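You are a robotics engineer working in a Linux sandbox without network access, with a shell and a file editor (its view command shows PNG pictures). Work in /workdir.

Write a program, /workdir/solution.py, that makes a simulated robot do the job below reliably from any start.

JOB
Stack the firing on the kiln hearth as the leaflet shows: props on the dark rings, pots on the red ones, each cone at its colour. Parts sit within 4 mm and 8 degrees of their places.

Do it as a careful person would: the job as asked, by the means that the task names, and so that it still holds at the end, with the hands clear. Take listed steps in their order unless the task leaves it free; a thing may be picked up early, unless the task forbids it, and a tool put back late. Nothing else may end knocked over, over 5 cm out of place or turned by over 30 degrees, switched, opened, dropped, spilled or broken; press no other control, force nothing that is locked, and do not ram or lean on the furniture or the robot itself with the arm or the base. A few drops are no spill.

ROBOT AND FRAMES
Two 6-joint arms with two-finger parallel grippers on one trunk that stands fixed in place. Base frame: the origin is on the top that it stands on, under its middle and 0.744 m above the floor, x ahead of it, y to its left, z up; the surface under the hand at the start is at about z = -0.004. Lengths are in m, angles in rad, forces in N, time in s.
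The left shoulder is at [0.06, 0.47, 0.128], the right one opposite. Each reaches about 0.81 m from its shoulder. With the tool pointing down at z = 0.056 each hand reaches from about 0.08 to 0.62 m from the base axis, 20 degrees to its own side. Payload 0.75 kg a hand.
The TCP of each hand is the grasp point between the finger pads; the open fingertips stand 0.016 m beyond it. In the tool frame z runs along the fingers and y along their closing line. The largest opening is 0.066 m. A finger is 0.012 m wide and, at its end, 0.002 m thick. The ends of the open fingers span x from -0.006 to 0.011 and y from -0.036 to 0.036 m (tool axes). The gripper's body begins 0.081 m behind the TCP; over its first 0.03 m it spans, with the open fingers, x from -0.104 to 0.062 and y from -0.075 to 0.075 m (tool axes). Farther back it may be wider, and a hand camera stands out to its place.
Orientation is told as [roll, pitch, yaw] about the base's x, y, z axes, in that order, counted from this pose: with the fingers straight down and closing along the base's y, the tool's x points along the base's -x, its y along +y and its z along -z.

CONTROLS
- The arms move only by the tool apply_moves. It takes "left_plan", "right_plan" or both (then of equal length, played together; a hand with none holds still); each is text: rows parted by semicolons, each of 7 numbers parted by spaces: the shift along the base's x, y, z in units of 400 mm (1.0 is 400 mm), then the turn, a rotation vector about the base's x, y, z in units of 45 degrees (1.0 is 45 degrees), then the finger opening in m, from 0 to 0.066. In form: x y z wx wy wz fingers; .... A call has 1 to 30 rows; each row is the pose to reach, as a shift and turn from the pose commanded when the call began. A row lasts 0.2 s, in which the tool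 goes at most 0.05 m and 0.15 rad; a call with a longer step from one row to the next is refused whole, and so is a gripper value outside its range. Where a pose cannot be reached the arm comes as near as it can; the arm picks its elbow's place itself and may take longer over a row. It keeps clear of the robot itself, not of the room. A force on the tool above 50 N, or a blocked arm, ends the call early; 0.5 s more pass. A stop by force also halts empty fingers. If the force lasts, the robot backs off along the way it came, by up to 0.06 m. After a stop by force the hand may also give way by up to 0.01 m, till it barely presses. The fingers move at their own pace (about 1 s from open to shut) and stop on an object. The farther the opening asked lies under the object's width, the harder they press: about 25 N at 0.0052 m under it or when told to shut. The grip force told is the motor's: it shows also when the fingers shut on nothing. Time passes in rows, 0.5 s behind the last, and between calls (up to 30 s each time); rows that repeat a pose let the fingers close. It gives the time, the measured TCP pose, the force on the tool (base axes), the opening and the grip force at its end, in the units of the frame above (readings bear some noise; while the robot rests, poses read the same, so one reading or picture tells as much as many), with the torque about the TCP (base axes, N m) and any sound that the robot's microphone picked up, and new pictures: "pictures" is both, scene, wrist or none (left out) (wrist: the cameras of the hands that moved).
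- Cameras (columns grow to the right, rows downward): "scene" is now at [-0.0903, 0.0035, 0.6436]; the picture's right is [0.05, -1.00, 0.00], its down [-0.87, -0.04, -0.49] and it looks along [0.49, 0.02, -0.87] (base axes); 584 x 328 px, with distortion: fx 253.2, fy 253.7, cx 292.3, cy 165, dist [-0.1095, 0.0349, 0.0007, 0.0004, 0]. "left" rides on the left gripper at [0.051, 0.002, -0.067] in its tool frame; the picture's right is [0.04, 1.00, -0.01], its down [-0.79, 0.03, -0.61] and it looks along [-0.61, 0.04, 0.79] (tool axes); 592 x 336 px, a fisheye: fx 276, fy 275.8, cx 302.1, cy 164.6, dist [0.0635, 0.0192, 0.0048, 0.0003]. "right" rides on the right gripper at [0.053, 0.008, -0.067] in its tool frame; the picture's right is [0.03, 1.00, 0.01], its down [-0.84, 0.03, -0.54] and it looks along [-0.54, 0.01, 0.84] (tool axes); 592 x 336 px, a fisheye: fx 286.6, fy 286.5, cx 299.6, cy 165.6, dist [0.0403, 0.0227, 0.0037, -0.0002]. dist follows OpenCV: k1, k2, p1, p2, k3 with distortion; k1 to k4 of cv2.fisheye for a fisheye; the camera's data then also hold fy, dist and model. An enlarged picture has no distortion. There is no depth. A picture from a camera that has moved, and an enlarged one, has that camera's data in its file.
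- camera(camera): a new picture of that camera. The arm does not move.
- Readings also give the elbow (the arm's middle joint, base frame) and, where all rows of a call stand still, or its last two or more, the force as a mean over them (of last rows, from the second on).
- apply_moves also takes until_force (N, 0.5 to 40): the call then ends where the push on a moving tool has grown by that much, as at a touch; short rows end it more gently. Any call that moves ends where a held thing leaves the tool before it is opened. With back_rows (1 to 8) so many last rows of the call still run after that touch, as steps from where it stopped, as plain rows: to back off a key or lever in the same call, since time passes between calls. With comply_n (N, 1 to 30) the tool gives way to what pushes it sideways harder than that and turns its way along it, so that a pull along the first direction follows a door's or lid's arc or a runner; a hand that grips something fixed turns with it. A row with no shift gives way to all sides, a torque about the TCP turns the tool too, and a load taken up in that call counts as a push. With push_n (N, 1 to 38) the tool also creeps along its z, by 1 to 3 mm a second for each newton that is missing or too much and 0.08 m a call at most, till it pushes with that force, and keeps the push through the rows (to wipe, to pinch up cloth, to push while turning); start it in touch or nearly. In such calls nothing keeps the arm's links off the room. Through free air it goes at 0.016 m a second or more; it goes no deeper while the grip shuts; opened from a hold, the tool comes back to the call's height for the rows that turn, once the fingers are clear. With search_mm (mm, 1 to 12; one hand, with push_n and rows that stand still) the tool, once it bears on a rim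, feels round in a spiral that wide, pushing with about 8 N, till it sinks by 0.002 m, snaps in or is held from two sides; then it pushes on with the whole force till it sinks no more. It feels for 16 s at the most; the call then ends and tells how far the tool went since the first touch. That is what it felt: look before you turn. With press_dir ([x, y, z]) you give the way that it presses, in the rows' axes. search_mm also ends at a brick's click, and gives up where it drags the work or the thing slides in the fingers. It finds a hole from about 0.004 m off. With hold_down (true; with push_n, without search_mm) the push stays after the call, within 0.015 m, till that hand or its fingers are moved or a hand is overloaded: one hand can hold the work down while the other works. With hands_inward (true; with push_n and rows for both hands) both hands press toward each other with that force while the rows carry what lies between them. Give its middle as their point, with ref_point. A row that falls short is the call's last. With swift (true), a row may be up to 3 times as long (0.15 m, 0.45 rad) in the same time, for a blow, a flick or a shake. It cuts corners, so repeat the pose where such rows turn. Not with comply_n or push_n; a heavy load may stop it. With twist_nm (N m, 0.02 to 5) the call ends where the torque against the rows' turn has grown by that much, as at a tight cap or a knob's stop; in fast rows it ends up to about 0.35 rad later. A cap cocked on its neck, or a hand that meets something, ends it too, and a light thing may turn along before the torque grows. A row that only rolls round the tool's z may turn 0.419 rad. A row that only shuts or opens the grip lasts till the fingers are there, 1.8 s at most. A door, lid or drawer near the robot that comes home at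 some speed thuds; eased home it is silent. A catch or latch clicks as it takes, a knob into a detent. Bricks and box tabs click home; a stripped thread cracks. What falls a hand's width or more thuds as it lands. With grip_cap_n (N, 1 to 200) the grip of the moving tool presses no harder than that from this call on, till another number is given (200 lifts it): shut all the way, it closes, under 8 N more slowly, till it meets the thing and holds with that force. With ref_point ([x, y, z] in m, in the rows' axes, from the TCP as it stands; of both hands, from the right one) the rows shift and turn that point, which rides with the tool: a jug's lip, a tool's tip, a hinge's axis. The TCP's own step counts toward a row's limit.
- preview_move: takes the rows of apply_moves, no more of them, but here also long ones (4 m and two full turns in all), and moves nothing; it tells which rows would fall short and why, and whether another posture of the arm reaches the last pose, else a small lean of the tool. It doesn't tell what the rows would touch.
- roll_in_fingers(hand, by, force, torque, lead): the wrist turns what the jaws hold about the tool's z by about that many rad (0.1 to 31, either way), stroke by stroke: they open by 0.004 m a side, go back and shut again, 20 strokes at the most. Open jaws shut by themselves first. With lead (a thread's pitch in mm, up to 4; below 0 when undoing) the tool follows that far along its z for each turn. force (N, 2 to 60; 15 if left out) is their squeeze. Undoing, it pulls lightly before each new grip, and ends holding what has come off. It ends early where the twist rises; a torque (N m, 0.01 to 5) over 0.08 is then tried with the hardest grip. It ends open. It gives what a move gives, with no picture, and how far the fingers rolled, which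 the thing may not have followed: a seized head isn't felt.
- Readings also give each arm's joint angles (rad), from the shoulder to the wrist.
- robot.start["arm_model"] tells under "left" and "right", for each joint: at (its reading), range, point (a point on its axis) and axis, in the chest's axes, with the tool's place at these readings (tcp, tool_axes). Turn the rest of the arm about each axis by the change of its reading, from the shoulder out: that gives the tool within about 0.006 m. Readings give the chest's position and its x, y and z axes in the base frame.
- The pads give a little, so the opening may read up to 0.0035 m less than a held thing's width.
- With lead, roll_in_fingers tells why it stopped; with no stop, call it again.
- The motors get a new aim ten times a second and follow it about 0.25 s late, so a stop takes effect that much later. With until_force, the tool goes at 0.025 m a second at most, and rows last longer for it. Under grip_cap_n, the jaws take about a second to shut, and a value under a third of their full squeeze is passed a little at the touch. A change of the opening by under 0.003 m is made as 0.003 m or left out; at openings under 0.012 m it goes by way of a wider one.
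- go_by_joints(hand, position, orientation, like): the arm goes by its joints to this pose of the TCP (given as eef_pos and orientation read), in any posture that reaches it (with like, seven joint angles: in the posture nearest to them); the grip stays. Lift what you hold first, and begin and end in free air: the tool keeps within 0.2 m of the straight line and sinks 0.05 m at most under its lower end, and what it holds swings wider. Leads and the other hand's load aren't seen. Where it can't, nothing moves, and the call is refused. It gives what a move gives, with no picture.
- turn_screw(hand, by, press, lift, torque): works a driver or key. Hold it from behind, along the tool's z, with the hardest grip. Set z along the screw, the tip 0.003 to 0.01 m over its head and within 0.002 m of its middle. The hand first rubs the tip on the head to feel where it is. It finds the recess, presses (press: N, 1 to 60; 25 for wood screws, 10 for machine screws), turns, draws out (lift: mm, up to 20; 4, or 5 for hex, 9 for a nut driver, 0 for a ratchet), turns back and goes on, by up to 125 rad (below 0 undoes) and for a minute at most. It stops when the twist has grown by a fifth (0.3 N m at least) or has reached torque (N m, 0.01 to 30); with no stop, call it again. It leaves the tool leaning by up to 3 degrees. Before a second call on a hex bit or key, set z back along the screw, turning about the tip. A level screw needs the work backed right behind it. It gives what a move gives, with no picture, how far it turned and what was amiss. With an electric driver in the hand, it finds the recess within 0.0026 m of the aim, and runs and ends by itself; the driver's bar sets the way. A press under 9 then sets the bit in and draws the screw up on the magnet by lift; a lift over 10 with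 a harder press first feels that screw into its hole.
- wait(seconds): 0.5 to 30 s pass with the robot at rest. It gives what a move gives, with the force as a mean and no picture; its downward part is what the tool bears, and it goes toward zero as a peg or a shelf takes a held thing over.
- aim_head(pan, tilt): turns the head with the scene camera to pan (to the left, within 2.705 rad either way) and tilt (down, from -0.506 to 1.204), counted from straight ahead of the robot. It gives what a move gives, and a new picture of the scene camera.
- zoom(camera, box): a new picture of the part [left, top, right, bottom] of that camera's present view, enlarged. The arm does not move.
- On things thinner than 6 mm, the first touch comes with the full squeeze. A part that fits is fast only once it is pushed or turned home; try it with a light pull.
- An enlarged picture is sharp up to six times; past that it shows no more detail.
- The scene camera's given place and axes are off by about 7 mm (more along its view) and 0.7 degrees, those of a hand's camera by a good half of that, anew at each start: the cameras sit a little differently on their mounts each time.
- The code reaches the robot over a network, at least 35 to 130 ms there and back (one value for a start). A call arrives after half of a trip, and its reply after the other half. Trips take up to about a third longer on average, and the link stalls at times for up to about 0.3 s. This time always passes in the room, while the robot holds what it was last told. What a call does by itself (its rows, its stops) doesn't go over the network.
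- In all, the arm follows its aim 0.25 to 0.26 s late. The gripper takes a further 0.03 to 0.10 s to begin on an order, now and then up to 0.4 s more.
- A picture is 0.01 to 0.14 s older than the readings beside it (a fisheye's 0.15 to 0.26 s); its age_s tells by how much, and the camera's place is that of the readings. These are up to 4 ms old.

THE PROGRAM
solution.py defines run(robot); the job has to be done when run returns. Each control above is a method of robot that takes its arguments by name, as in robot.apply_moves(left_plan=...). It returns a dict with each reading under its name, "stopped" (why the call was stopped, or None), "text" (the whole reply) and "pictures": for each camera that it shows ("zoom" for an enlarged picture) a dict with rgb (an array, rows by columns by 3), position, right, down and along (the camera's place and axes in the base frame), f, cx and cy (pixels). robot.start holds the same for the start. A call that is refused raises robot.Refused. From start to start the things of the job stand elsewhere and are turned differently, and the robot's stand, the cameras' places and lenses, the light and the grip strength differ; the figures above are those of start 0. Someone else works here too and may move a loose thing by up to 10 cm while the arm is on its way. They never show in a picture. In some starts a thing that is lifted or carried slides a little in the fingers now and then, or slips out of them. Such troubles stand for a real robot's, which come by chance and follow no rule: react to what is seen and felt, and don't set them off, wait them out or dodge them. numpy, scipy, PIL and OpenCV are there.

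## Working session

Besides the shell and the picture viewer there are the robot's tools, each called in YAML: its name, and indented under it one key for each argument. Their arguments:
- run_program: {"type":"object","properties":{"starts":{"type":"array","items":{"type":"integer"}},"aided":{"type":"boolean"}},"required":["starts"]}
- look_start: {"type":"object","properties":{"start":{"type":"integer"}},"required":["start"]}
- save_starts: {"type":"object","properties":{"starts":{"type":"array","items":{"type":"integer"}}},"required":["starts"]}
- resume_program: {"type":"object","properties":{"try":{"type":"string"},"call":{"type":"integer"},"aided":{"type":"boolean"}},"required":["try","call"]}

Start 0 reads:
t: 0.0
left_eef_pos: [0.3163, 0.1605, 0.2222]
left_orientation: [0.011, 0.009, 0.0]
left_ft_force: [0.0, -0.2, -0.4]
left_wrist_torque: [0.0, 0.03, 0.01]
left_opening: 0.0659
left_grip_force: 0.1
left_joint angles: [0.88, 0.152, 0.0, 1.398, 0.002, 1.606, 0.878]
left_elbow: [0.127, 0.3899, 0.415]
right_eef_pos: [0.3672, -0.1998, 0.222]
right_orientation: [-0.005, 0.011, 0.001]
right_ft_force: [0.6, 0.2, 0.1]
right_wrist_torque: [0.03, -0.03, 0.0]
right_opening: 0.0659
right_grip_force: 0.1
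right_joint angles: [0.719, 0.178, 0.0, 1.363, 0.003, 1.613, 0.717]
right_elbow: [0.1439, -0.3961, 0.4129]
chest position: [-0.0003, -0.0, 0.1279]
chest axes: [[1.0, -0.0001, 0.0], [0.0001, 1.0, 0.0], [0.0, 0.0, 1.0]]
head pan, tilt: [0.051, 1.059]
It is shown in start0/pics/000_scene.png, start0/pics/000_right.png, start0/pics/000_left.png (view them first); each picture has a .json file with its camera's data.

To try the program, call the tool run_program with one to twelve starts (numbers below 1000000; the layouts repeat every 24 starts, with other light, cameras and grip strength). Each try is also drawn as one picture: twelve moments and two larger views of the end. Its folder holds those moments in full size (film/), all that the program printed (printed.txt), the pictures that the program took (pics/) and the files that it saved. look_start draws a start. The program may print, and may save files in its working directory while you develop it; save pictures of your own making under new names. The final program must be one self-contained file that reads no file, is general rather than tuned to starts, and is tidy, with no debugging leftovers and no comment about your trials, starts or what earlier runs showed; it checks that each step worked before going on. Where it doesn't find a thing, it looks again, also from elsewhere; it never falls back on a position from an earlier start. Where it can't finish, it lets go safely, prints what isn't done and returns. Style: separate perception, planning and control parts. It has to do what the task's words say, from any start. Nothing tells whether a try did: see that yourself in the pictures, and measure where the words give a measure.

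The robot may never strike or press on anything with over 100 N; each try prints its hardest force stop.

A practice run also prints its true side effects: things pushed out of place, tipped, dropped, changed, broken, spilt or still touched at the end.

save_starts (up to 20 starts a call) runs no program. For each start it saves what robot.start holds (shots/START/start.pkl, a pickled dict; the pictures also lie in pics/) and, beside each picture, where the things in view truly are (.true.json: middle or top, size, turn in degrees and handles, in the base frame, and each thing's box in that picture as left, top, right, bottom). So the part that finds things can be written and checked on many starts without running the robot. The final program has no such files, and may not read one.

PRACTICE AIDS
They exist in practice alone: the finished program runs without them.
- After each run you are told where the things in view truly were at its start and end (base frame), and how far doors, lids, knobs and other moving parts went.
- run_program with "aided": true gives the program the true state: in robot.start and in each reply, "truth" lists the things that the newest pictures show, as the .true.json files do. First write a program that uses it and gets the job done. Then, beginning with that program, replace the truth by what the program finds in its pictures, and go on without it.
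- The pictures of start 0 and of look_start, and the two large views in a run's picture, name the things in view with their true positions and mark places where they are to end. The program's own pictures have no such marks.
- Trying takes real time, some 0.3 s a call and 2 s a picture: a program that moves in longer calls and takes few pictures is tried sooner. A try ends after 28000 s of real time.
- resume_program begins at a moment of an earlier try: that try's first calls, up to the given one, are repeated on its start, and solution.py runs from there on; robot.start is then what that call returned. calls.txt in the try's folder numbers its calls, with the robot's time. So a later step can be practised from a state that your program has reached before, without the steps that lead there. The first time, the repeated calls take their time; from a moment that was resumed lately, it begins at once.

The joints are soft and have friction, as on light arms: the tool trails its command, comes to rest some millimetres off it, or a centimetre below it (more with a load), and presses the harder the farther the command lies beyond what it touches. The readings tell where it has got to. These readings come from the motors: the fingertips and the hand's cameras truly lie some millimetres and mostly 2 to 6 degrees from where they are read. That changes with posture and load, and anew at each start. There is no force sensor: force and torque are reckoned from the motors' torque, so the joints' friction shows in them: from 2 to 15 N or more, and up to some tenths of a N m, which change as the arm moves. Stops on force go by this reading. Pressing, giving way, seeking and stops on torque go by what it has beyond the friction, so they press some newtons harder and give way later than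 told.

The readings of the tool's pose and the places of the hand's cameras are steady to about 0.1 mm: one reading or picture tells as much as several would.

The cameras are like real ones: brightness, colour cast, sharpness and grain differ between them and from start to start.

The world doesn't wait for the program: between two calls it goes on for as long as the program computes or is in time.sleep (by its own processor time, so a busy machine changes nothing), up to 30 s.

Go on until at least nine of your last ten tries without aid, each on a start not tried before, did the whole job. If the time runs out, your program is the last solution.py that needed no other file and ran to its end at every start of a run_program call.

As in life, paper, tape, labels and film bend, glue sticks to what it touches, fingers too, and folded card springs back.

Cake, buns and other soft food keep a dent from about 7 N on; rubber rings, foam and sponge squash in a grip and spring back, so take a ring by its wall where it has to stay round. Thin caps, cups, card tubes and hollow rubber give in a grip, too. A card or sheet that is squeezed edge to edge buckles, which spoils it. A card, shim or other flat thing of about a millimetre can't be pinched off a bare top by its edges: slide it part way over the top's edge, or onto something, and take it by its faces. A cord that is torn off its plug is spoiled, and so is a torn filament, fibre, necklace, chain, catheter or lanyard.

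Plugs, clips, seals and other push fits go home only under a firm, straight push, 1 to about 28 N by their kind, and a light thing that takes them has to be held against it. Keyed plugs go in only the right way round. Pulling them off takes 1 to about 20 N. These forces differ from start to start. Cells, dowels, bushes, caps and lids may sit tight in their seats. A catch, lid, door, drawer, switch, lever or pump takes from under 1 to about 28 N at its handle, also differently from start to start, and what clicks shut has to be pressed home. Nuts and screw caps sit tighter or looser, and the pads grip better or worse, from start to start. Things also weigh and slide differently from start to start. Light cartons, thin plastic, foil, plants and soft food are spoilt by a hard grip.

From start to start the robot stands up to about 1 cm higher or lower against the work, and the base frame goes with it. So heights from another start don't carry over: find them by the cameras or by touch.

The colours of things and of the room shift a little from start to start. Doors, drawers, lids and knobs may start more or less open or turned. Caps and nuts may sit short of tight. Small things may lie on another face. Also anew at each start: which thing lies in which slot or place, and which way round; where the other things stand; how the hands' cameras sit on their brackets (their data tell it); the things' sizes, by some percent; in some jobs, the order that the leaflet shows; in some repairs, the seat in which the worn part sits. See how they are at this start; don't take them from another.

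```bash
cd /workdir; ls -laR . | head -50; cat start0/pics/*.json; nproc; free -g; python3 -c "import cv2, scipy, numpy; print(cv2.__version__, scipy.__version__, numpy.__version__)"
```

```text
.:
total 16
drwxr-xr-x  4 agent agent 4096 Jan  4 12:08 .
drwxr-xr-x 22 root  root  4096 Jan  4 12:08 ..
drwxr-xr-x  2 agent agent 4096 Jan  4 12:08 pics
drwxr-xr-x  3 agent agent 4096 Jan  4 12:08 start0

./pics:
total 8
drwxr-xr-x 2 agent agent 4096 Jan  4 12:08 .
drwxr-xr-x 4 agent agent 4096 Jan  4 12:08 ..

./start0:
total 12
drwxr-xr-x 3 agent agent 4096 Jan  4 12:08 .
drwxr-xr-x 4 agent agent 4096 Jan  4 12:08 ..
drwxr-xr-x 2 agent agent 4096 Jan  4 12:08 pics

./start0/pics:
total 844
drwxr-xr-x 2 agent agent   4096 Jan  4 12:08 .
drwxr-xr-x 3 agent agent   4096 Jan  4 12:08 ..
-rw-r--r-- 1 agent agent    272 Jan  1  1970 000_left.json
-rw-r--r-- 1 agent agent 295073 Jan  1  1970 000_left.png
-rw-r--r-- 1 agent agent    274 Jan  1  1970 000_right.json
-rw-r--r-- 1 agent agent 254317 Jan  1  1970 000_right.png
-rw-r--r-- 1 agent agent    276 Jan  1  1970 000_scene.json
-rw-r--r-- 1 agent agent 284175 Jan  1  1970 000_scene.png
{"position": [0.2663, 0.1613, 0.2894], "right": [-0.043, 0.9988, 0.0229], "down": [0.7957, 0.0204, 0.6053], "along": [0.6041, 0.0443, -0.7957], "f": 276.0, "cx": 302.1, "cy": 164.6, "fy": 275.8, "dist": [0.0635, 0.0192, 0.0048, 0.0003], "model": "fisheye", "age_s": 0.182}{"position": [0.3155, -0.1912, 0.2894], "right": [-0.032, 0.9994, -0.0168], "down": [0.8458, 0.036, 0.5324], "along": [0.5326, 0.0028, -0.8463], "f": 286.6, "cx": 299.6, "cy": 165.6, "fy": 286.5, "dist": [0.0403, 0.0227, 0.0037, -0.0002], "model": "fisheye", "age_s": 0.161}{"position": [-0.0903, 0.0035, 0.6436], "right": [0.0498, -0.9988, 0.0], "down": [-0.8712, -0.0434, -0.489], "along":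 [0.4884, 0.0243, -0.8723], "f": 253.2, "cx": 292.3, "cy": 165.0, "fy": 253.7, "dist": [-0.1095, 0.0349, 0.0007, 0.0004, 0], "model": "radial", "age_s": 0.041}2
               total        used        free      shared  buff/cache   available
Mem:               3           0           3           0           0           3
Swap:              0           0           0
4.12.0 1.16.1 2.3.5
```

View /workdir/start0/pics/000_scene.png

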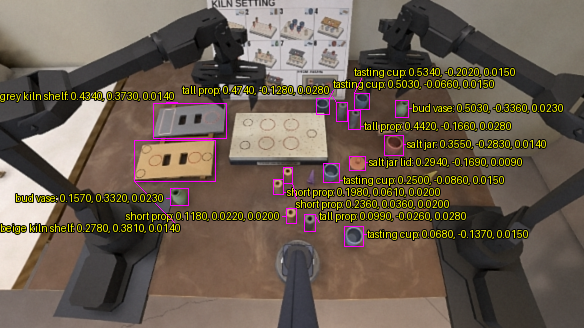

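View /workdir/start0/pics/000_right.png

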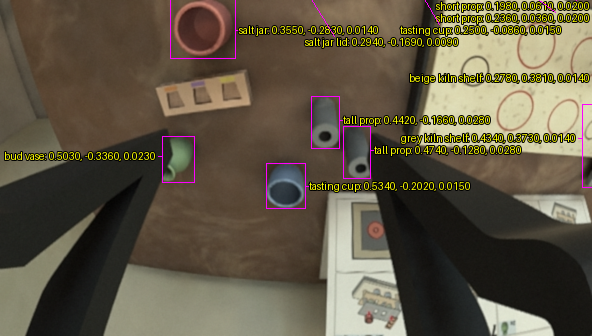

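View /workdir/start0/pics/000_left.png

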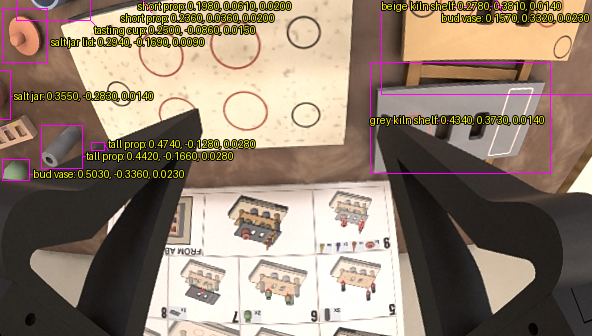

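save_starts:
  starts: [0,1,2,3,4,5,6,7,8,9,10,11]

```text
shots/0: start.pkl, pics/000_scene.true.json, pics/000_right.true.json, pics/000_left.true.json
shots/1: start.pkl, pics/000_scene.true.json, pics/000_right.true.json, pics/000_left.true.json
shots/2: start.pkl, pics/000_scene.true.json, pics/000_right.true.json, pics/000_left.true.json
shots/3: start.pkl, pics/000_scene.true.json, pics/000_right.true.json, pics/000_left.true.json
shots/4: start.pkl, pics/000_scene.true.json, pics/000_right.true.json, pics/000_left.true.json
shots/5: start.pkl, pics/000_scene.true.json, pics/000_right.true.json, pics/000_left.true.json
shots/6: start.pkl, pics/000_scene.true.json, pics/000_right.true.json, pics/000_left.true.json
shots/7: start.pkl, pics/000_scene.true.json, pics/000_right.true.json, pics/000_left.true.json
shots/8: start.pkl, pics/000_scene.true.json, pics/000_right.true.json, pics/000_left.true.json
shots/9: start.pkl, pics/000_scene.true.json, pics/000_right.true.json, pics/000_left.true.json
shots/10: start.pkl, pics/000_scene.true.json, pics/000_right.true.json, pics/000_left.true.json
shots/11: start.pkl, pics/000_scene.true.json, pics/000_right.true.json, pics/000_left.true.json
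```

look_start:
  start: 0

```text
t: 0.0
left_eef_pos: [0.3163, 0.1605, 0.2222]
left_orientation: [0.011, 0.009, 0.0]
left_ft_force: [0.0, -0.2, -0.4]
left_wrist_torque: [0.0, 0.03, 0.01]
left_opening: 0.0659
left_grip_force: 0.1
left_joint angles: [0.88, 0.152, 0.0, 1.398, 0.002, 1.606, 0.878]
left_elbow: [0.127, 0.3899, 0.415]
right_eef_pos: [0.3672, -0.1998, 0.222]
right_orientation: [-0.005, 0.011, 0.001]
right_ft_force: [0.6, 0.2, 0.1]
right_wrist_torque: [0.03, -0.03, 0.0]
right_opening: 0.0659
right_grip_force: 0.1
right_joint angles: [0.719, 0.178, 0.0, 1.363, 0.003, 1.613, 0.717]
right_elbow: [0.1439, -0.3961, 0.4129]
chest position: [-0.0003, -0.0, 0.1279]
chest axes: [[1.0, -0.0001, 0.0], [0.0001, 1.0, 0.0], [0.0, 0.0, 1.0]]
head pan, tilt: [0.051, 1.059]
pictures: runs/002_start0/pics/000_scene.png, runs/002_start0/pics/000_right.png, runs/002_start0/pics/000_left.png
```

```bash
cd /workdir; cat shots/0/pics/000_scene.true.json; echo; cat shots/0/pics/000_right.true.json | head -c 1500; python3 -c "
import pickle
d=pickle.load(open('shots/0/start.pkl','rb'))
for k,v in d.items():
    if k!='pictures': print(k, ':', v)
for k,v in d['pictures'].items(): print(k, {a:b for a,b in v.items() if a!='rgb'})
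"; ls -R runs | head -30
```

```text
{"time_s": 0.0, "things": [{"name": "short prop", "centre": [0.198, 0.061, 0.02], "size": [0.025, 0.025, 0.049], "yaw": 98.0, "tilt": 0, "foot_top_z": [-0.004, 0.044], "box": [273, 179, 283, 194]}, {"name": "short prop", "centre": [0.236, 0.036, 0.02], "size": [0.025, 0.025, 0.049], "yaw": -59.0, "tilt": 0, "foot_top_z": [-0.004, 0.044], "box": [283, 167, 292, 183]}, {"name": "short prop", "centre": [0.118, 0.022, 0.02], "size": [0.025, 0.025, 0.049], "yaw": -133.0, "tilt": 0, "foot_top_z": [-0.004, 0.044], "box": [286, 208, 296, 223]}, {"name": "tall prop", "centre": [0.442, -0.166, 0.028], "size": [0.025, 0.025, 0.064], "yaw": -154.0, "tilt": 0, "foot_top_z": [-0.004, 0.06], "box": [348, 110, 360, 129]}, {"name": "tall prop", "centre": [0.474, -0.128, 0.028], "size": [0.025, 0.025, 0.064], "yaw": -32.0, "tilt": 0, "foot_top_z": [-0.004, 0.06], "box": [336, 102, 347, 121]}, {"name": "tall prop", "centre": [0.099, -0.026, 0.028], "size": [0.025, 0.025, 0.064], "yaw": -21.0, "tilt": 0, "foot_top_z": [-0.004, 0.06], "box": [304, 214, 315, 231]}, {"name": "beige kiln shelf", "centre": [0.278, 0.381, 0.014], "size": [0.234, 0.122, 0.009], "yaw": -83.0, "tilt": 0, "foot_top_z": [0.01, 0.019], "box": [134, 140, 215, 181]}, {"name": "grey kiln shelf", "centre": [0.434, 0.373, 0.014], "size": [0.234, 0.122, 0.009], "yaw": -83.0, "tilt": 0, "foot_top_z": [0.01, 0.019], "box": [153, 103, 226, 138]}, {"name": "tasting cup", "centre": [0.503, -0.066, 0.015], "size": [0.043, 0.041, 0.039], "yaw": 156.0, "tilt": 0, "foot_top_z": [-0.004, 0.035], "box": [316, 98, 329, 114]}, {"name": "tasting cup", "centre": [0.534, -0.202, 0.015], "size": [0.043, 0.041, 0.039], "yaw": 167.0, "tilt": 0, "foot_top_z": [-0.004, 0.035], "box": [354, 93, 369, 109]}, {"name":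 "tasting cup", "centre": [0.068, -0.137, 0.015], "size": [0.043, 0.041, 0.039], "yaw": 74.0, "tilt": 0, "foot_top_z": [-0.004, 0.035], "box": [344, 226, 363, 246]}, {"name": "tasting cup", "centre": [0.25, -0.086, 0.015], "size": [0.043, 0.041, 0.039], "yaw": 20.0, "tilt": 0, "foot_top_z": [-0.004, 0.035], "box": [323, 163, 339, 182]}, {"name": "bud vase", "centre": [0.157, 0.332, 0.023], "size": [0.037, 0.035, 0.055], "yaw": -69.0, "tilt": 0, "foot_top_z": [-0.004, 0.051], "box": [170, 188, 188, 205]}, {"name": "bud vase", "centre": [0.503, -0.336, 0.023], "size": [0.037, 0.035, 0.055], "yaw": -155.0, "tilt": 0, "foot_top_z": [-0.004, 0.051], "box": [395, 100, 408, 117]}, {"name": "salt jar", "centre": [0.355, -0.283, 0.014], "size": [0.049, 0.046, 0.037], "yaw": 102.0, "tilt": 0, "foot_top_z": [-0.004, 0.033], "box": [384, 135, 403, 155]}, {"name": "salt jar lid", "centre": [0.294, -0.169, 0.009], "size": [0.049, 0.049, 0.026], "yaw": 72.0, "tilt": 0, "foot_top_z": [-0.004, 0.022], "box": [349, 156, 365, 170]}]}
{"time_s": 0.0, "things": [{"name": "short prop", "centre": [0.198, 0.061, 0.02], "size": [0.025, 0.025, 0.049], "yaw": 98.0, "tilt": 0, "foot_top_z": [-0.004, 0.044], "box": [532, -131, 621, -43]}, {"name": "short prop", "centre": [0.236, 0.036, 0.02], "size": [0.025, 0.025, 0.049], "yaw": -59.0, "tilt": 0, "foot_top_z": [-0.004, 0.044], "box": [514, -93, 596, -19]}, {"name": "short prop", "centre": [0.118, 0.022, 0.02], "size": [0.025, 0.025, 0.049], "yaw": -133.0, "tilt": 0, "foot_top_z": [-0.004, 0.044]}, {"name": "tall prop", "centre": [0.442, -0.166, 0.028], "size": [0.025, 0.025, 0.064], "yaw": -154.0, "tilt": 0, "foot_top_z": [-0.004, 0.06], "box": [311, 96, 339, 148]}, {"name": "tall prop", "centre": [0.474, -0.128, 0.028], "size": [0.025, 0.025, 0.064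], "yaw": -32.0, "tilt": 0, "foot_top_z": [-0.004, 0.06], "box": [343, 126, 370, 178]}, {"name": "tall prop", "centre": [0.099, -0.026, 0.028], "size": [0.025, 0.025, 0.064], "yaw": -21.0, "tilt": 0, "foot_top_z": [-0.004, 0.06]}, {"name": "beige kiln shelf", "centre": [0.278, 0.381, 0.014], "size": [0.234, 0.122, 0.009], "yaw": -83.0, "tilt": 0, "foot_top_z": [0.01, 0.019], "box": [634, 63, 653, 98]}, {"name": "grey kiln shelf", "centre": [0.434, 0.373, 0.014], "size": [0.234, 0.122, 0.009], "yaw": -83.0, "tilt": 0, "foot_top_z": [0.01, 0.019], "box": [582, 104, 656, 187]}, {"name": "tasting cup", "centre": [0.503, -0.066, 0.015], "size": [0.043, 0.041, 0.039], "yaw": 156.0, "tilt": 0, "foot_top_z": [-0.004, 0.035]}, {stopped : None
text : t: 0.0
left_eef_pos: [0.3163, 0.1605, 0.2222]
left_orientation: [0.011, 0.009, 0.0]
left_ft_force: [0.0, -0.2, -0.4]
left_wrist_torque: [0.0, 0.03, 0.01]
left_opening: 0.0659
left_grip_force: 0.1
left_joint angles: [0.88, 0.152, 0.0, 1.398, 0.002, 1.606, 0.878]
left_elbow: [0.127, 0.3899, 0.415]
right_eef_pos: [0.3672, -0.1998, 0.222]
right_orientation: [-0.005, 0.011, 0.001]
right_ft_force: [0.6, 0.2, 0.1]
right_wrist_torque: [0.03, -0.03, 0.0]
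right_opening: 0.0659
right_grip_force: 0.1
right_joint angles: [0.719, 0.178, 0.0, 1.363, 0.003, 1.613, 0.717]
right_elbow: [0.1439, -0.3961, 0.4129]
chest position: [-0.0003, -0.0, 0.1279]
chest axes: [[1.0, -0.0001, 0.0], [0.0001, 1.0, 0.0], [0.0, 0.0, 1.0]]
head pan, tilt: [0.051, 1.059]
t : 0.0
left_eef_pos : [0.3163, 0.1605, 0.2222]
left_orientation : [0.011, 0.009, 0.0]
left_ft_force : [0.0, -0.2, -0.4]
left_wrist_torque : [0.0, 0.03, 0.01]
left_opening : 0.0659
left_grip_force : 0.1
left_joint angles : [0.88, 0.152, 0.0, 1.398, 0.002, 1.606, 0.878]
left_elbow : [0.127, 0.3899, 0.415]
right_eef_pos : [0.3672, -0.1998, 0.222]
right_orientation : [-0.005, 0.011, 0.001]
right_ft_force : [0.6, 0.2, 0.1]
right_wrist_torque : [0.03, -0.03, 0.0]
right_opening : 0.0659
right_grip_force : 0.1
right_joint angles : [0.719, 0.178, 0.0, 1.363, 0.003, 1.613, 0.717]
right_elbow : [0.1439, -0.3961, 0.4129]
chest position : [-0.0003, -0.0, 0.1279]
chest axes : [[1.0, -0.0001, 0.0], [0.0001, 1.0, 0.0], [0.0, 0.0, 1.0]]
head pan, tilt : [0.051, 1.059]
arm_model : {'left': {'at': [0.87895, 0.15272, 0.0, 1.39731, 0.00105, 1.605, 0.87808], 'range': [[-3.05433, 3.05433], [-1.81514, 1.22173], [0.0, 0.0], [0.03491, 3.10669], [-3.05433, 3.05433], [-1.8326, 2.19911], [-3.05433, 3.05433]], 'point': [[0.06, 0.47, -0.048], [0.06, 0.47, 0.0], [0.06, 0.47, 0.0], [0.1267, 0.3895, 0.2875], [0.2542, 0.2356, 0.2916], [0.318, 0.1586, 0.2937], [0.317, 0.1596, 0.189]], 'axis': [[0.0, 0.0, -1.0], [0.7701, 0.638, 0.0], [0.0, 0.0, 0.0], [0.7701, 0.638, 0.0], [-0.6378, 0.7699, -0.0208], [0.7701, 0.638, -0.0011], [0.0094, -0.0097, 0.9999]], 'slides': [False, False, False, False, False, False, False], 'tcp': [0.3162, 0.1605, 0.094], 'tool_axes': [[-1.0, 0.0, 0.0086], [0.0001, 1.0, 0.0097], [-0.0086, 0.0097,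 -0.9999]]}, 'right': {'at': [0.71977, 0.17767, 0.0, 1.36275, 0.00401, 1.61303, 0.7175], 'range': [[-3.05433, 3.05433], [-1.81514, 1.22173], [0.0, 0.0], [0.03491, 3.10669], [-3.05433, 3.05433], [-1.8326, 2.19911], [-3.05433, 3.05433]], 'point': [[0.06, -0.47, -0.048], [0.06, -0.47, 0.0], [0.06, -0.47, 0.0], [0.1439, -0.3964, 0.2848], [0.2943, -0.2647, 0.2909], [0.3694, -0.1988, 0.2939], [0.3682, -0.1993, 0.1892]], 'axis': [[0.0, 0.0, 1.0], [-0.6591, 0.752, 0.0], [0.0, 0.0, 0.0], [-0.6591, 0.752, 0.0], [0.7517, 0.6588, 0.0304], [-0.6592, 0.7519, 0.0041], [-0.0116, -0.0048, -0.9999]], 'slides': [False, False, False, False, False, False, False], 'tcp': [0.3672, -0.1997, 0.0942], 'tool_axes': [[-0.9999, -0.0016, 0.0109], [-0.0016, 1.0, -0.0048], [-0.0109, -0.0048, -0.9999]]}}
scene {'position': array([-0.0903,  0.0035,  0.6436]), 'right': array([ 0.0498, -0.9988,  0.    ]), 'down': array([-0.8712, -0.0434, -0.489 ]), 'along': array([ 0.4884,  0.0243, -0.8723]), 'f': 253.2, 'cx': 292.3, 'cy': 165.0, 'fy': 253.7, 'dist': array([-0.1095,  0.0349,  0.0007,  0.0004,  0.    ]), 'model': 'radial', 'age_s': 0.041}
right {'position': array([ 0.3155, -0.1912,  0.2894]), 'right': array([-0.032 ,  0.9994, -0.0168]), 'down': array([0.8458, 0.036 , 0.5324]), 'along': array([ 0.5326,  0.0028, -0.8463]), 'f': 286.6, 'cx': 299.6, 'cy': 165.6, 'fy': 286.5, 'dist': array([ 0.0403,  0.0227,  0.0037, -0.0002]), 'model': 'fisheye', 'age_s': 0.161}
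left {'position': array([0.2663, 0.1613, 0.2894]), 'right': array([-0.043 ,  0.9988,  0.0229]), 'down': array([0.7957, 0.0204, 0.6053]), 'along': array([ 0.6041,  0.0443, -0.7957]), 'f': 276.0, 'cx': 302.1, 'cy': 164.6, 'fy': 275.8, 'dist': array([0.0635, 0.0192, 0.0048, 0.0003]), 'model': 'fisheye', 'age_s': 0.182}
runs:
002_start0

runs/002_start0:
pics

runs/002_start0/pics:
000_left.json
000_left.png
000_right.json
000_right.png
000_scene.json
000_scene.png
```

View /workdir/shots/0/pics/000_scene.png

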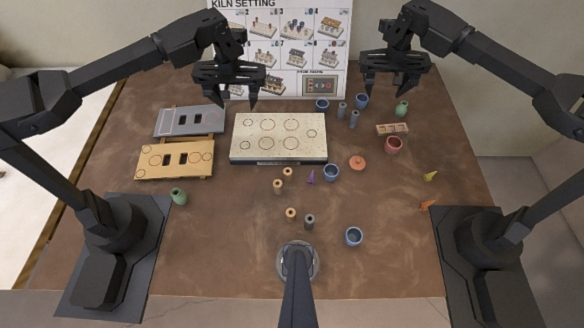

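```bash
cd /workdir; cat > solution.py <<'EOF'
import numpy as np
def run(robot):
    print(robot.start.get('truth'))
    L=';'.join(f"0 {0.1*(i+1)} {0.02*(i+1)} 0 0 0 0.066" for i in range(5))
    R=';'.join(f"0 {-0.1*(i+1)} {0.02*(i+1)} 0 0 0 0.066" for i in range(5))
    r=robot.apply_moves(left_plan=L,right_plan=R,pictures='both')
    print(r['text'])
    print(r.keys())
    r=robot.aim_head(pan=0.05,tilt=0.7)
    print(r['text'])
    for box in ([200,70,380,210],[220,80,300,140],[290,80,370,140],[220,130,300,200],[290,130,370,200]):
        r=robot.zoom(camera='scene',box=box)
        print(r['text'], {k:(v if k!='rgb' else v.shape) for k,v in r['pictures']['zoom'].items()})
    r=robot.aim_head(pan=0.0,tilt=1.06)
    for box in ([100,80,280,200],[200,90,340,180],[290,80,450,200],[240,150,440,260]):
        r=robot.zoom(camera='scene',box=box)
        print(r['text'], {k:(v if k!='rgb' else v.shape) for k,v in r['pictures']['zoom'].items()})
        print(r.get('truth'))
EOF
```

```text
(no output)
```

run_program:
  starts: [0]
  aided: true

```text
start 0: the program ran to its end; ended at 5 s after 12 calls; force stops 0; side effects: none; picture: runs/003_start0/film.png
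truly, at the start (base frame, m): short prop middle [0.198, 0.061, 0.02], turned 98.0 degrees; short prop middle [0.236, 0.036, 0.02], turned -59.0 degrees; short prop middle [0.118, 0.022, 0.02], turned -133.0 degrees; tall prop middle [0.442, -0.166, 0.028], turned -154.0 degrees; tall prop middle [0.474, -0.128, 0.028], turned -32.0 degrees; tall prop middle [0.099, -0.026, 0.028], turned -21.0 degrees; beige kiln shelf middle [0.278, 0.381, 0.014], turned -83.0 degrees; grey kiln shelf middle [0.434, 0.373, 0.014], turned -83.0 degrees; tasting cup middle [0.503, -0.066, 0.015], turned 156.0 degrees; tasting cup middle [0.534, -0.202, 0.015], turned 167.0 degrees; tasting cup middle [0.068, -0.137, 0.015], turned 74.0 degrees; tasting cup middle [0.25, -0.086, 0.015], turned 20.0 degrees; bud vase middle [0.157, 0.332, 0.023], turned -69.0 degrees; bud vase middle [0.503, -0.336, 0.023], turned -155.0 degrees; salt jar middle [0.355, -0.283, 0.014], turned 102.0 degrees; salt jar lid middle [0.294, -0.169, 0.009], turned 72.0 degrees
truly, at the end (base frame, m): short prop middle [0.198, 0.061, 0.02], turned 98.0 degrees; short prop middle [0.236, 0.036, 0.02], turned -59.0 degrees; short prop middle [0.118, 0.022, 0.02], turned -133.0 degrees; tall prop middle [0.442, -0.166, 0.028], turned -154.0 degrees; tall prop middle [0.474, -0.128, 0.028], turned -32.0 degrees; tall prop middle [0.099, -0.026, 0.028], turned -21.0 degrees; beige kiln shelf middle [0.278, 0.381, 0.014], turned -83.0 degrees; grey kiln shelf middle [0.434, 0.373, 0.014], turned -83.0 degrees; tasting cup middle [0.503, -0.066, 0.015], turned 156.0 degrees; tasting cup middle [0.534, -0.202, 0.015], turned 167.0 degrees; tasting cup middle [0.068, -0.137, 0.015], turned 74.0 degrees; tasting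 cup middle [0.25, -0.086, 0.015], turned 20.0 degrees; bud vase middle [0.157, 0.332, 0.023], turned -69.0 degrees; bud vase middle [0.503, -0.336, 0.023], turned -155.0 degrees; salt jar middle [0.355, -0.283, 0.014], turned 102.0 degrees; salt jar lid middle [0.294, -0.169, 0.009], turned 72.0 degrees
   ,  0.    ]), 'down': array([-0.8718, -0.0014, -0.4899]), 'along': array([ 4.899e-01,  8.000e-04, -8.718e-01]), 'f': 709.9, 'cx': 149.4, 'cy': 46.1, 'age_s': 0.033, 'rgb': (327, 584, 3)}
[{'name': 'short prop', 'centre': [0.198, 0.061, 0.02], 'size': [0.025, 0.025, 0.049], 'yaw': 98.0, 'tilt': 0, 'foot_top_z': [-0.004, 0.044]}, {'name': 'short prop', 'centre': [0.236, 0.036, 0.02], 'size': [0.025, 0.025, 0.049], 'yaw': -59.0, 'tilt': 0, 'foot_top_z': [-0.004, 0.044]}, {'name': 'short prop', 'centre': [0.118, 0.022, 0.02], 'size': [0.025, 0.025, 0.049], 'yaw': -133.0, 'tilt': 0, 'foot_top_z': [-0.004, 0.044]}, {'name': 'tall prop', 'centre': [0.442, -0.166, 0.028], 'size': [0.025, 0.025, 0.064], 'yaw': -154.0, 'tilt': 0, 'foot_top_z': [-0.004, 0.06]}, {'name': 'tall prop', 'centre': [0.474, -0.128, 0.028], 'size': [0.025, 0.025, 0.064], 'yaw': -32.0, 'tilt': 0, 'foot_top_z': [-0.004, 0.06]}, {'name': 'tall prop', 'centre': [0.099, -0.026, 0.028], 'size': [0.025, 0.025, 0.064], 'yaw': -21.0, 'tilt': 0, 'foot_top_z': [-0.004, 0.06]}, {'name': 'beige kiln shelf', 'centre': [0.278, 0.381, 0.014], 'size': [0.234, 0.122, 0.009], 'yaw': -83.0, 'tilt': 0, 'foot_top_z': [0.01, 0.019]}, {'name': 'grey kiln shelf', 'centre': [0.434, 0.373, 0.014], 'size': [0.234, 0.122, 0.009], 'yaw': -83.0, 'tilt': 0, 'foot_top_z': [0.01, 0.019]}, {'name': 'tasting cup', 'centre': [0.503, -0.066, 0.015], 'size': [0.043, 0.041, 0.039], 'yaw': 156.0, 'tilt': 0, 'foot_top_z': [-0.004, 0.035]}, {'name':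 'tasting cup', 'centre': [0.534, -0.202, 0.015], 'size': [0.043, 0.041, 0.039], 'yaw': 167.0, 'tilt': 0, 'foot_top_z': [-0.004, 0.035]}, {'name': 'tasting cup', 'centre': [0.068, -0.137, 0.015], 'size': [0.043, 0.041, 0.039], 'yaw': 74.0, 'tilt': 0, 'foot_top_z': [-0.004, 0.035]}, {'name': 'tasting cup', 'centre': [0.25, -0.086, 0.015], 'size': [0.043, 0.041, 0.039], 'yaw': 20.0, 'tilt': 0, 'foot_top_z': [-0.004, 0.035]}, {'name': 'bud vase', 'centre': [0.157, 0.332, 0.023], 'size': [0.037, 0.035, 0.055], 'yaw': -69.0, 'tilt': 0, 'foot_top_z': [-0.004, 0.051]}, {'name': 'bud vase', 'centre': [0.503, -0.336, 0.023], 'size': [0.037, 0.035, 0.055], 'yaw': -155.0, 'tilt': 0, 'foot_top_z': [-0.004, 0.051]}, {'name': 'salt jar', 'centre': [0.355, -0.283, 0.014], 'size': [0.049, 0.046, 0.037], 'yaw': 102.0, 'tilt': 0, 'foot_top_z': [-0.004, 0.033]}, {'name': 'salt jar lid', 'centre': [0.294, -0.169, 0.009], 'size': [0.049, 0.049, 0.026], 'yaw': 72.0, 'tilt': 0, 'foot_top_z': [-0.004, 0.022]}]
```

```bash
cd /workdir; ls runs/003_start0 runs/003_start0/*/; cat runs/003_start0/calls.txt; grep -v "^\[{" runs/003_start0/printed.txt | head -80
```

```text
runs/003_start0:
calls.txt
film
film.png
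pics
printed.txt
solution.py

runs/003_start0/film/:
00_0s.png
01_0s.png
02_2s.png
03_2s.png
04_2s.png
05_3s.png
06_3s.png
07_5s.png
08_5s.png
09_5s.png
10_5s.png
11_5s.png

runs/003_start0/pics/:
000_left.json
000_left.png
000_right.json
000_right.png
000_scene.json
000_scene.png
001_left.json
001_left.png
001_right.json
001_right.png
001_scene.json
001_scene.png
002_scene.json
002_scene.png
003_zoom.json
003_zoom.png
004_zoom.json
004_zoom.png
005_zoom.json
005_zoom.png
006_zoom.json
006_zoom.png
007_zoom.json
007_zoom.png
008_scene.json
008_scene.png
009_zoom.json
009_zoom.png
010_zoom.json
010_zoom.png
011_zoom.json
011_zoom.png
012_zoom.json
012_zoom.png
1 1.6 s apply_moves
2 2.9 s aim_head
3 3.0 s zoom
4 3.0 s zoom
5 3.1 s zoom
6 3.1 s zoom
7 3.2 s zoom
8 4.5 s aim_head
9 4.6 s zoom
10 4.7 s zoom
11 4.7 s zoom
12 4.8 s zoom
t: 1.6
left_eef_pos: [0.3192, 0.3598, 0.2627]
left_orientation: [0.002, 0.015, -0.002]
left_ft_force: [6.5, -2.3, 3.1]
left_wrist_torque: [-0.06, -0.2, 0.0]
left_opening: 0.0659
left_grip_force: 0.1
left_joint angles: [0.4, -0.241, 0.0, 1.716, 0.005, 1.682, 0.398]
left_elbow: [0.0469, 0.475, 0.434]
right_eef_pos: [0.3695, -0.3977, 0.2609]
right_orientation: [0.002, 0.016, 0.002]
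right_ft_force: [6.9, 1.3, 2.3]
right_wrist_torque: [-0.02, -0.23, 0.02]
right_opening: 0.0659
right_grip_force: 0.0
right_joint angles: [0.225, -0.122, 0.0, 1.602, 0.007, 1.679, 0.223]
right_elbow: [0.0821, -0.4651, 0.4327]
left joints allow a turn about the tool's z of: [3.316, -2.618]
right joints allow a turn about the tool's z of: [2.793, -3.142]
chest position: [-0.0003, -0.0, 0.1279]
chest axes: [[1.0, 0.0, 0.0], [0.0, 1.0, 0.0], [0.0, 0.0, 1.0]]
head pan, tilt: [0.051, 1.059]
dict_keys(['stopped', 'text', 't', 'left_eef_pos', 'left_orientation', 'left_ft_force', 'left_wrist_torque', 'left_opening', 'left_grip_force', 'left_joint angles', 'left_elbow', 'right_eef_pos', 'right_orientation', 'right_ft_force', 'right_wrist_torque', 'right_opening', 'right_grip_force', 'right_joint angles', 'right_elbow', "left joints allow a turn about the tool's z of", "right joints allow a turn about the tool's z of", 'chest position', 'chest axes', 'head pan, tilt', 'truth', 'pictures'])
t: 2.9
left_eef_pos: [0.319, 0.361, 0.2631]
left_orientation: [0.002, 0.015, 0.0]
left_ft_force: [5.6, -2.9, 3.7]
left_wrist_torque: [-0.05, -0.27, 0.0]
left_opening: 0.0659
left_grip_force: 0.0
left_joint angles: [0.394, -0.243, 0.0, 1.717, 0.005, 1.684, 0.396]
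left_elbow: [0.0469, 0.4759, 0.4341]
right_eef_pos: [0.3692, -0.3993, 0.2609]
right_orientation: [0.003, 0.019, 0.0]
right_ft_force: [5.3, 1.8, 0.9]
right_wrist_torque: [0.0, -0.24, 0.0]
right_opening: 0.0659
right_grip_force: 0.1
right_joint angles: [0.22, -0.124, 0.0, 1.602, 0.007, 1.681, 0.22]
right_elbow: [0.0811, -0.4649, 0.4328]
chest position: [-0.0003, -0.0, 0.1279]
chest axes: [[1.0, 0.0, 0.0], [0.0, 1.0, 0.0], [0.0, 0.0, 1.0]]
head pan, tilt: [0.051, 0.702]
2.28 times; it has an f, cx and cy of its own {'position': array([-0.069 ,  0.0045,  0.6727]), 'right': array([ 0.0499, -0.9988,  0.    ]), 'down': array([-0.6447, -0.0322, -0.7638]), 'along': array([ 0.7628,  0.0381, -0.6455]), 'f': 577.5, 'cx': 297.6, 'cy': 223.0, 'age_s': 0.035, 'rgb': (327, 584, 3)}
5.31 times; it has an f, cx and cy of its own {'position': array([-0.069 ,  0.0045,  0.6727]), 'right': array([ 0.0499, -0.9988,  0.    ]), 'down': array([-0.6446, -0.0322, -0.7638]), 'along': array([ 0.7629,  0.0381, -0.6455]), 'f': 1343.7, 'cx': 467.3, 'cy': 460.0, 'age_s': 0.029, 'rgb': (327, 584, 3)}
5.30 times; it has an f, cx and cy of its own {'position': array([-0.069 ,  0.0045,  0.6727]), 'right': array([ 0.0499, -0.9988,  0.    ]), 'down': array([-0.6446, -0.0322, -0.7638]), 'along': array([ 0.7629,  0.0381, -0.6454]), 'f': 1341.8, 'cx': 87.6, 'cy': 459.8, 'age_s': 0.032, 'rgb': (327, 584, 3)}
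4.63 times; it has an f, cx and cy of its own {'position': array([-0.069 ,  0.0045,  0.6727]), 'right': array([ 0.0499, -0.9988,  0.    ]), 'down': array([-0.6446, -0.0322, -0.7638]), 'along': array([ 0.7629,  0.0381, -0.6454]), 'f': 1173.1, 'cx': 443.4, 'cy': 163.5, 'age_s': 0.025, 'rgb': (327, 584, 3)}
4.63 times; it has an f, cx and cy of its own {'position': array([-0.069 ,  0.0045,  0.6727]), 'right': array([ 0.0499, -0.9988,  0.    ]), 'down': array([-0.6446, -0.0322, -0.7638]), 'along': array([ 0.7629,  0.0381, -0.6454]), 'f': 1171.7, 'cx': 115.3, 'cy': 163.8, 'age_s': 0.052, 'rgb': (327, 584, 3)}
2.56 times; it has an f, cx and cy of its own {'position': array([-9.010e-02,  1.000e-04,  6.437e-01]), 'right': array([ 0.0017, -1.    ,  0.    ]), 'down': array([-0.8717, -0.0015, -0.49  ]), 'along': array([ 4.900e-01,  8.000e-04, -8.717e-01]), 'f': 647.6, 'cx': 571.1, 'cy': 232.5, 'age_s': 0.033, 'rgb': (327, 584, 3)}
3.56 times; it has an f, cx and cy of its own {'position': array([-9.010e-02,  1.000e-04,  6.437e-01]), 'right': array([ 0.0017, -1.    ,  0.    ]), 'down': array([-0.8717, -0.0014, -0.49  ]), 'along': array([ 4.900e-01,  8.000e-04, -8.717e-01]), 'f': 901.4, 'cx': 374.2, 'cy': 273.2, 'age_s': 0.026, 'rgb': (327, 584, 3)}
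2.60 times; it has an f, cx and cy of its own {'position': array([-9.010e-02,  1.000e-04,  6.437e-01]), 'right': array([ 0.0017, -1.    ,  0.    ]), 'down': array([-0.8718, -0.0014, -0.4899]), 'along': array([ 4.899e-01,  8.000e-04, -8.718e-01]), 'f': 659.5, 'cx': 78.8, 'cy': 232.7, 'age_s': 0.029, 'rgb': (327, 584, 3)}
2.80 times; it has an f, cx and cy of its own {'position': array([-9.010e-02,  1.000e-04,  6.437e-01]), 'right': array([ 0.0017, -1.    ,  0.    ]), 'down': array([-0.8718, -0.0014, -0.4899]), 'along': array([ 4.899e-01,  8.000e-04, -8.718e-01]), 'f': 709.9, 'cx': 149.4, 'cy': 46.1, 'age_s': 0.033, 'rgb': (327, 584, 3)}
```

View /workdir/runs/003_start0/film.png

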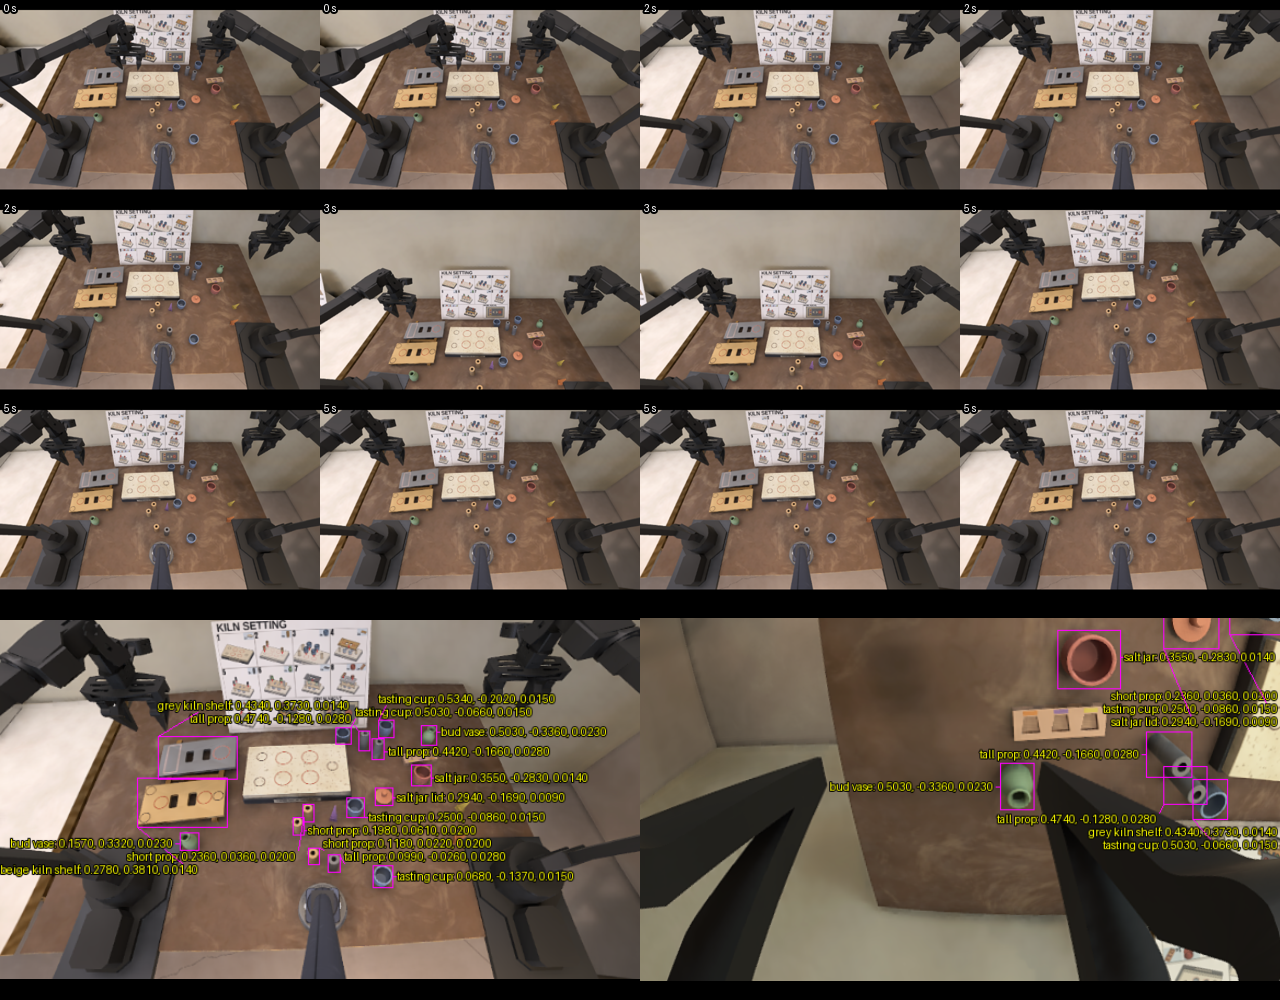

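```bash
cd /workdir; cat > mont.py <<'EOF'
import sys, cv2, numpy as np
def mont(files, out, cols=2, scale=1.0):
    ims=[cv2.imread(f) if isinstance(f,str) else f for f in files]
    h=max(i.shape[0] for i in ims); w=max(i.shape[1] for i in ims)
    rows=(len(ims)+cols-1)//cols
    M=np.zeros((rows*h,cols*w,3),np.uint8)
    for k,i in enumerate(ims):
        M[(k//cols)*h:(k//cols)*h+i.shape[0],(k%cols)*w:(k%cols)*w+i.shape[1]]=i
    if scale!=1: M=cv2.resize(M,None,fx=scale,fy=scale,interpolation=cv2.INTER_CUBIC if scale>1 else cv2.INTER_AREA)
    cv2.imwrite(out,M)
if __name__=='__main__':
    mont(sys.argv[4:],sys.argv[1],int(sys.argv[2]),float(sys.argv[3]))
EOF
p=runs/003_start0/pics; python3 mont.py pics/m.png 2 1.5 $p/004_zoom.png $p/005_zoom.png $p/006_zoom.png $p/007_zoom.png;  python3 mont.py pics/m2.png 2 1.5 $p/009_zoom.png $p/010_zoom.png $p/011_zoom.png $p/012_zoom.png
```

```text
(no output)
```

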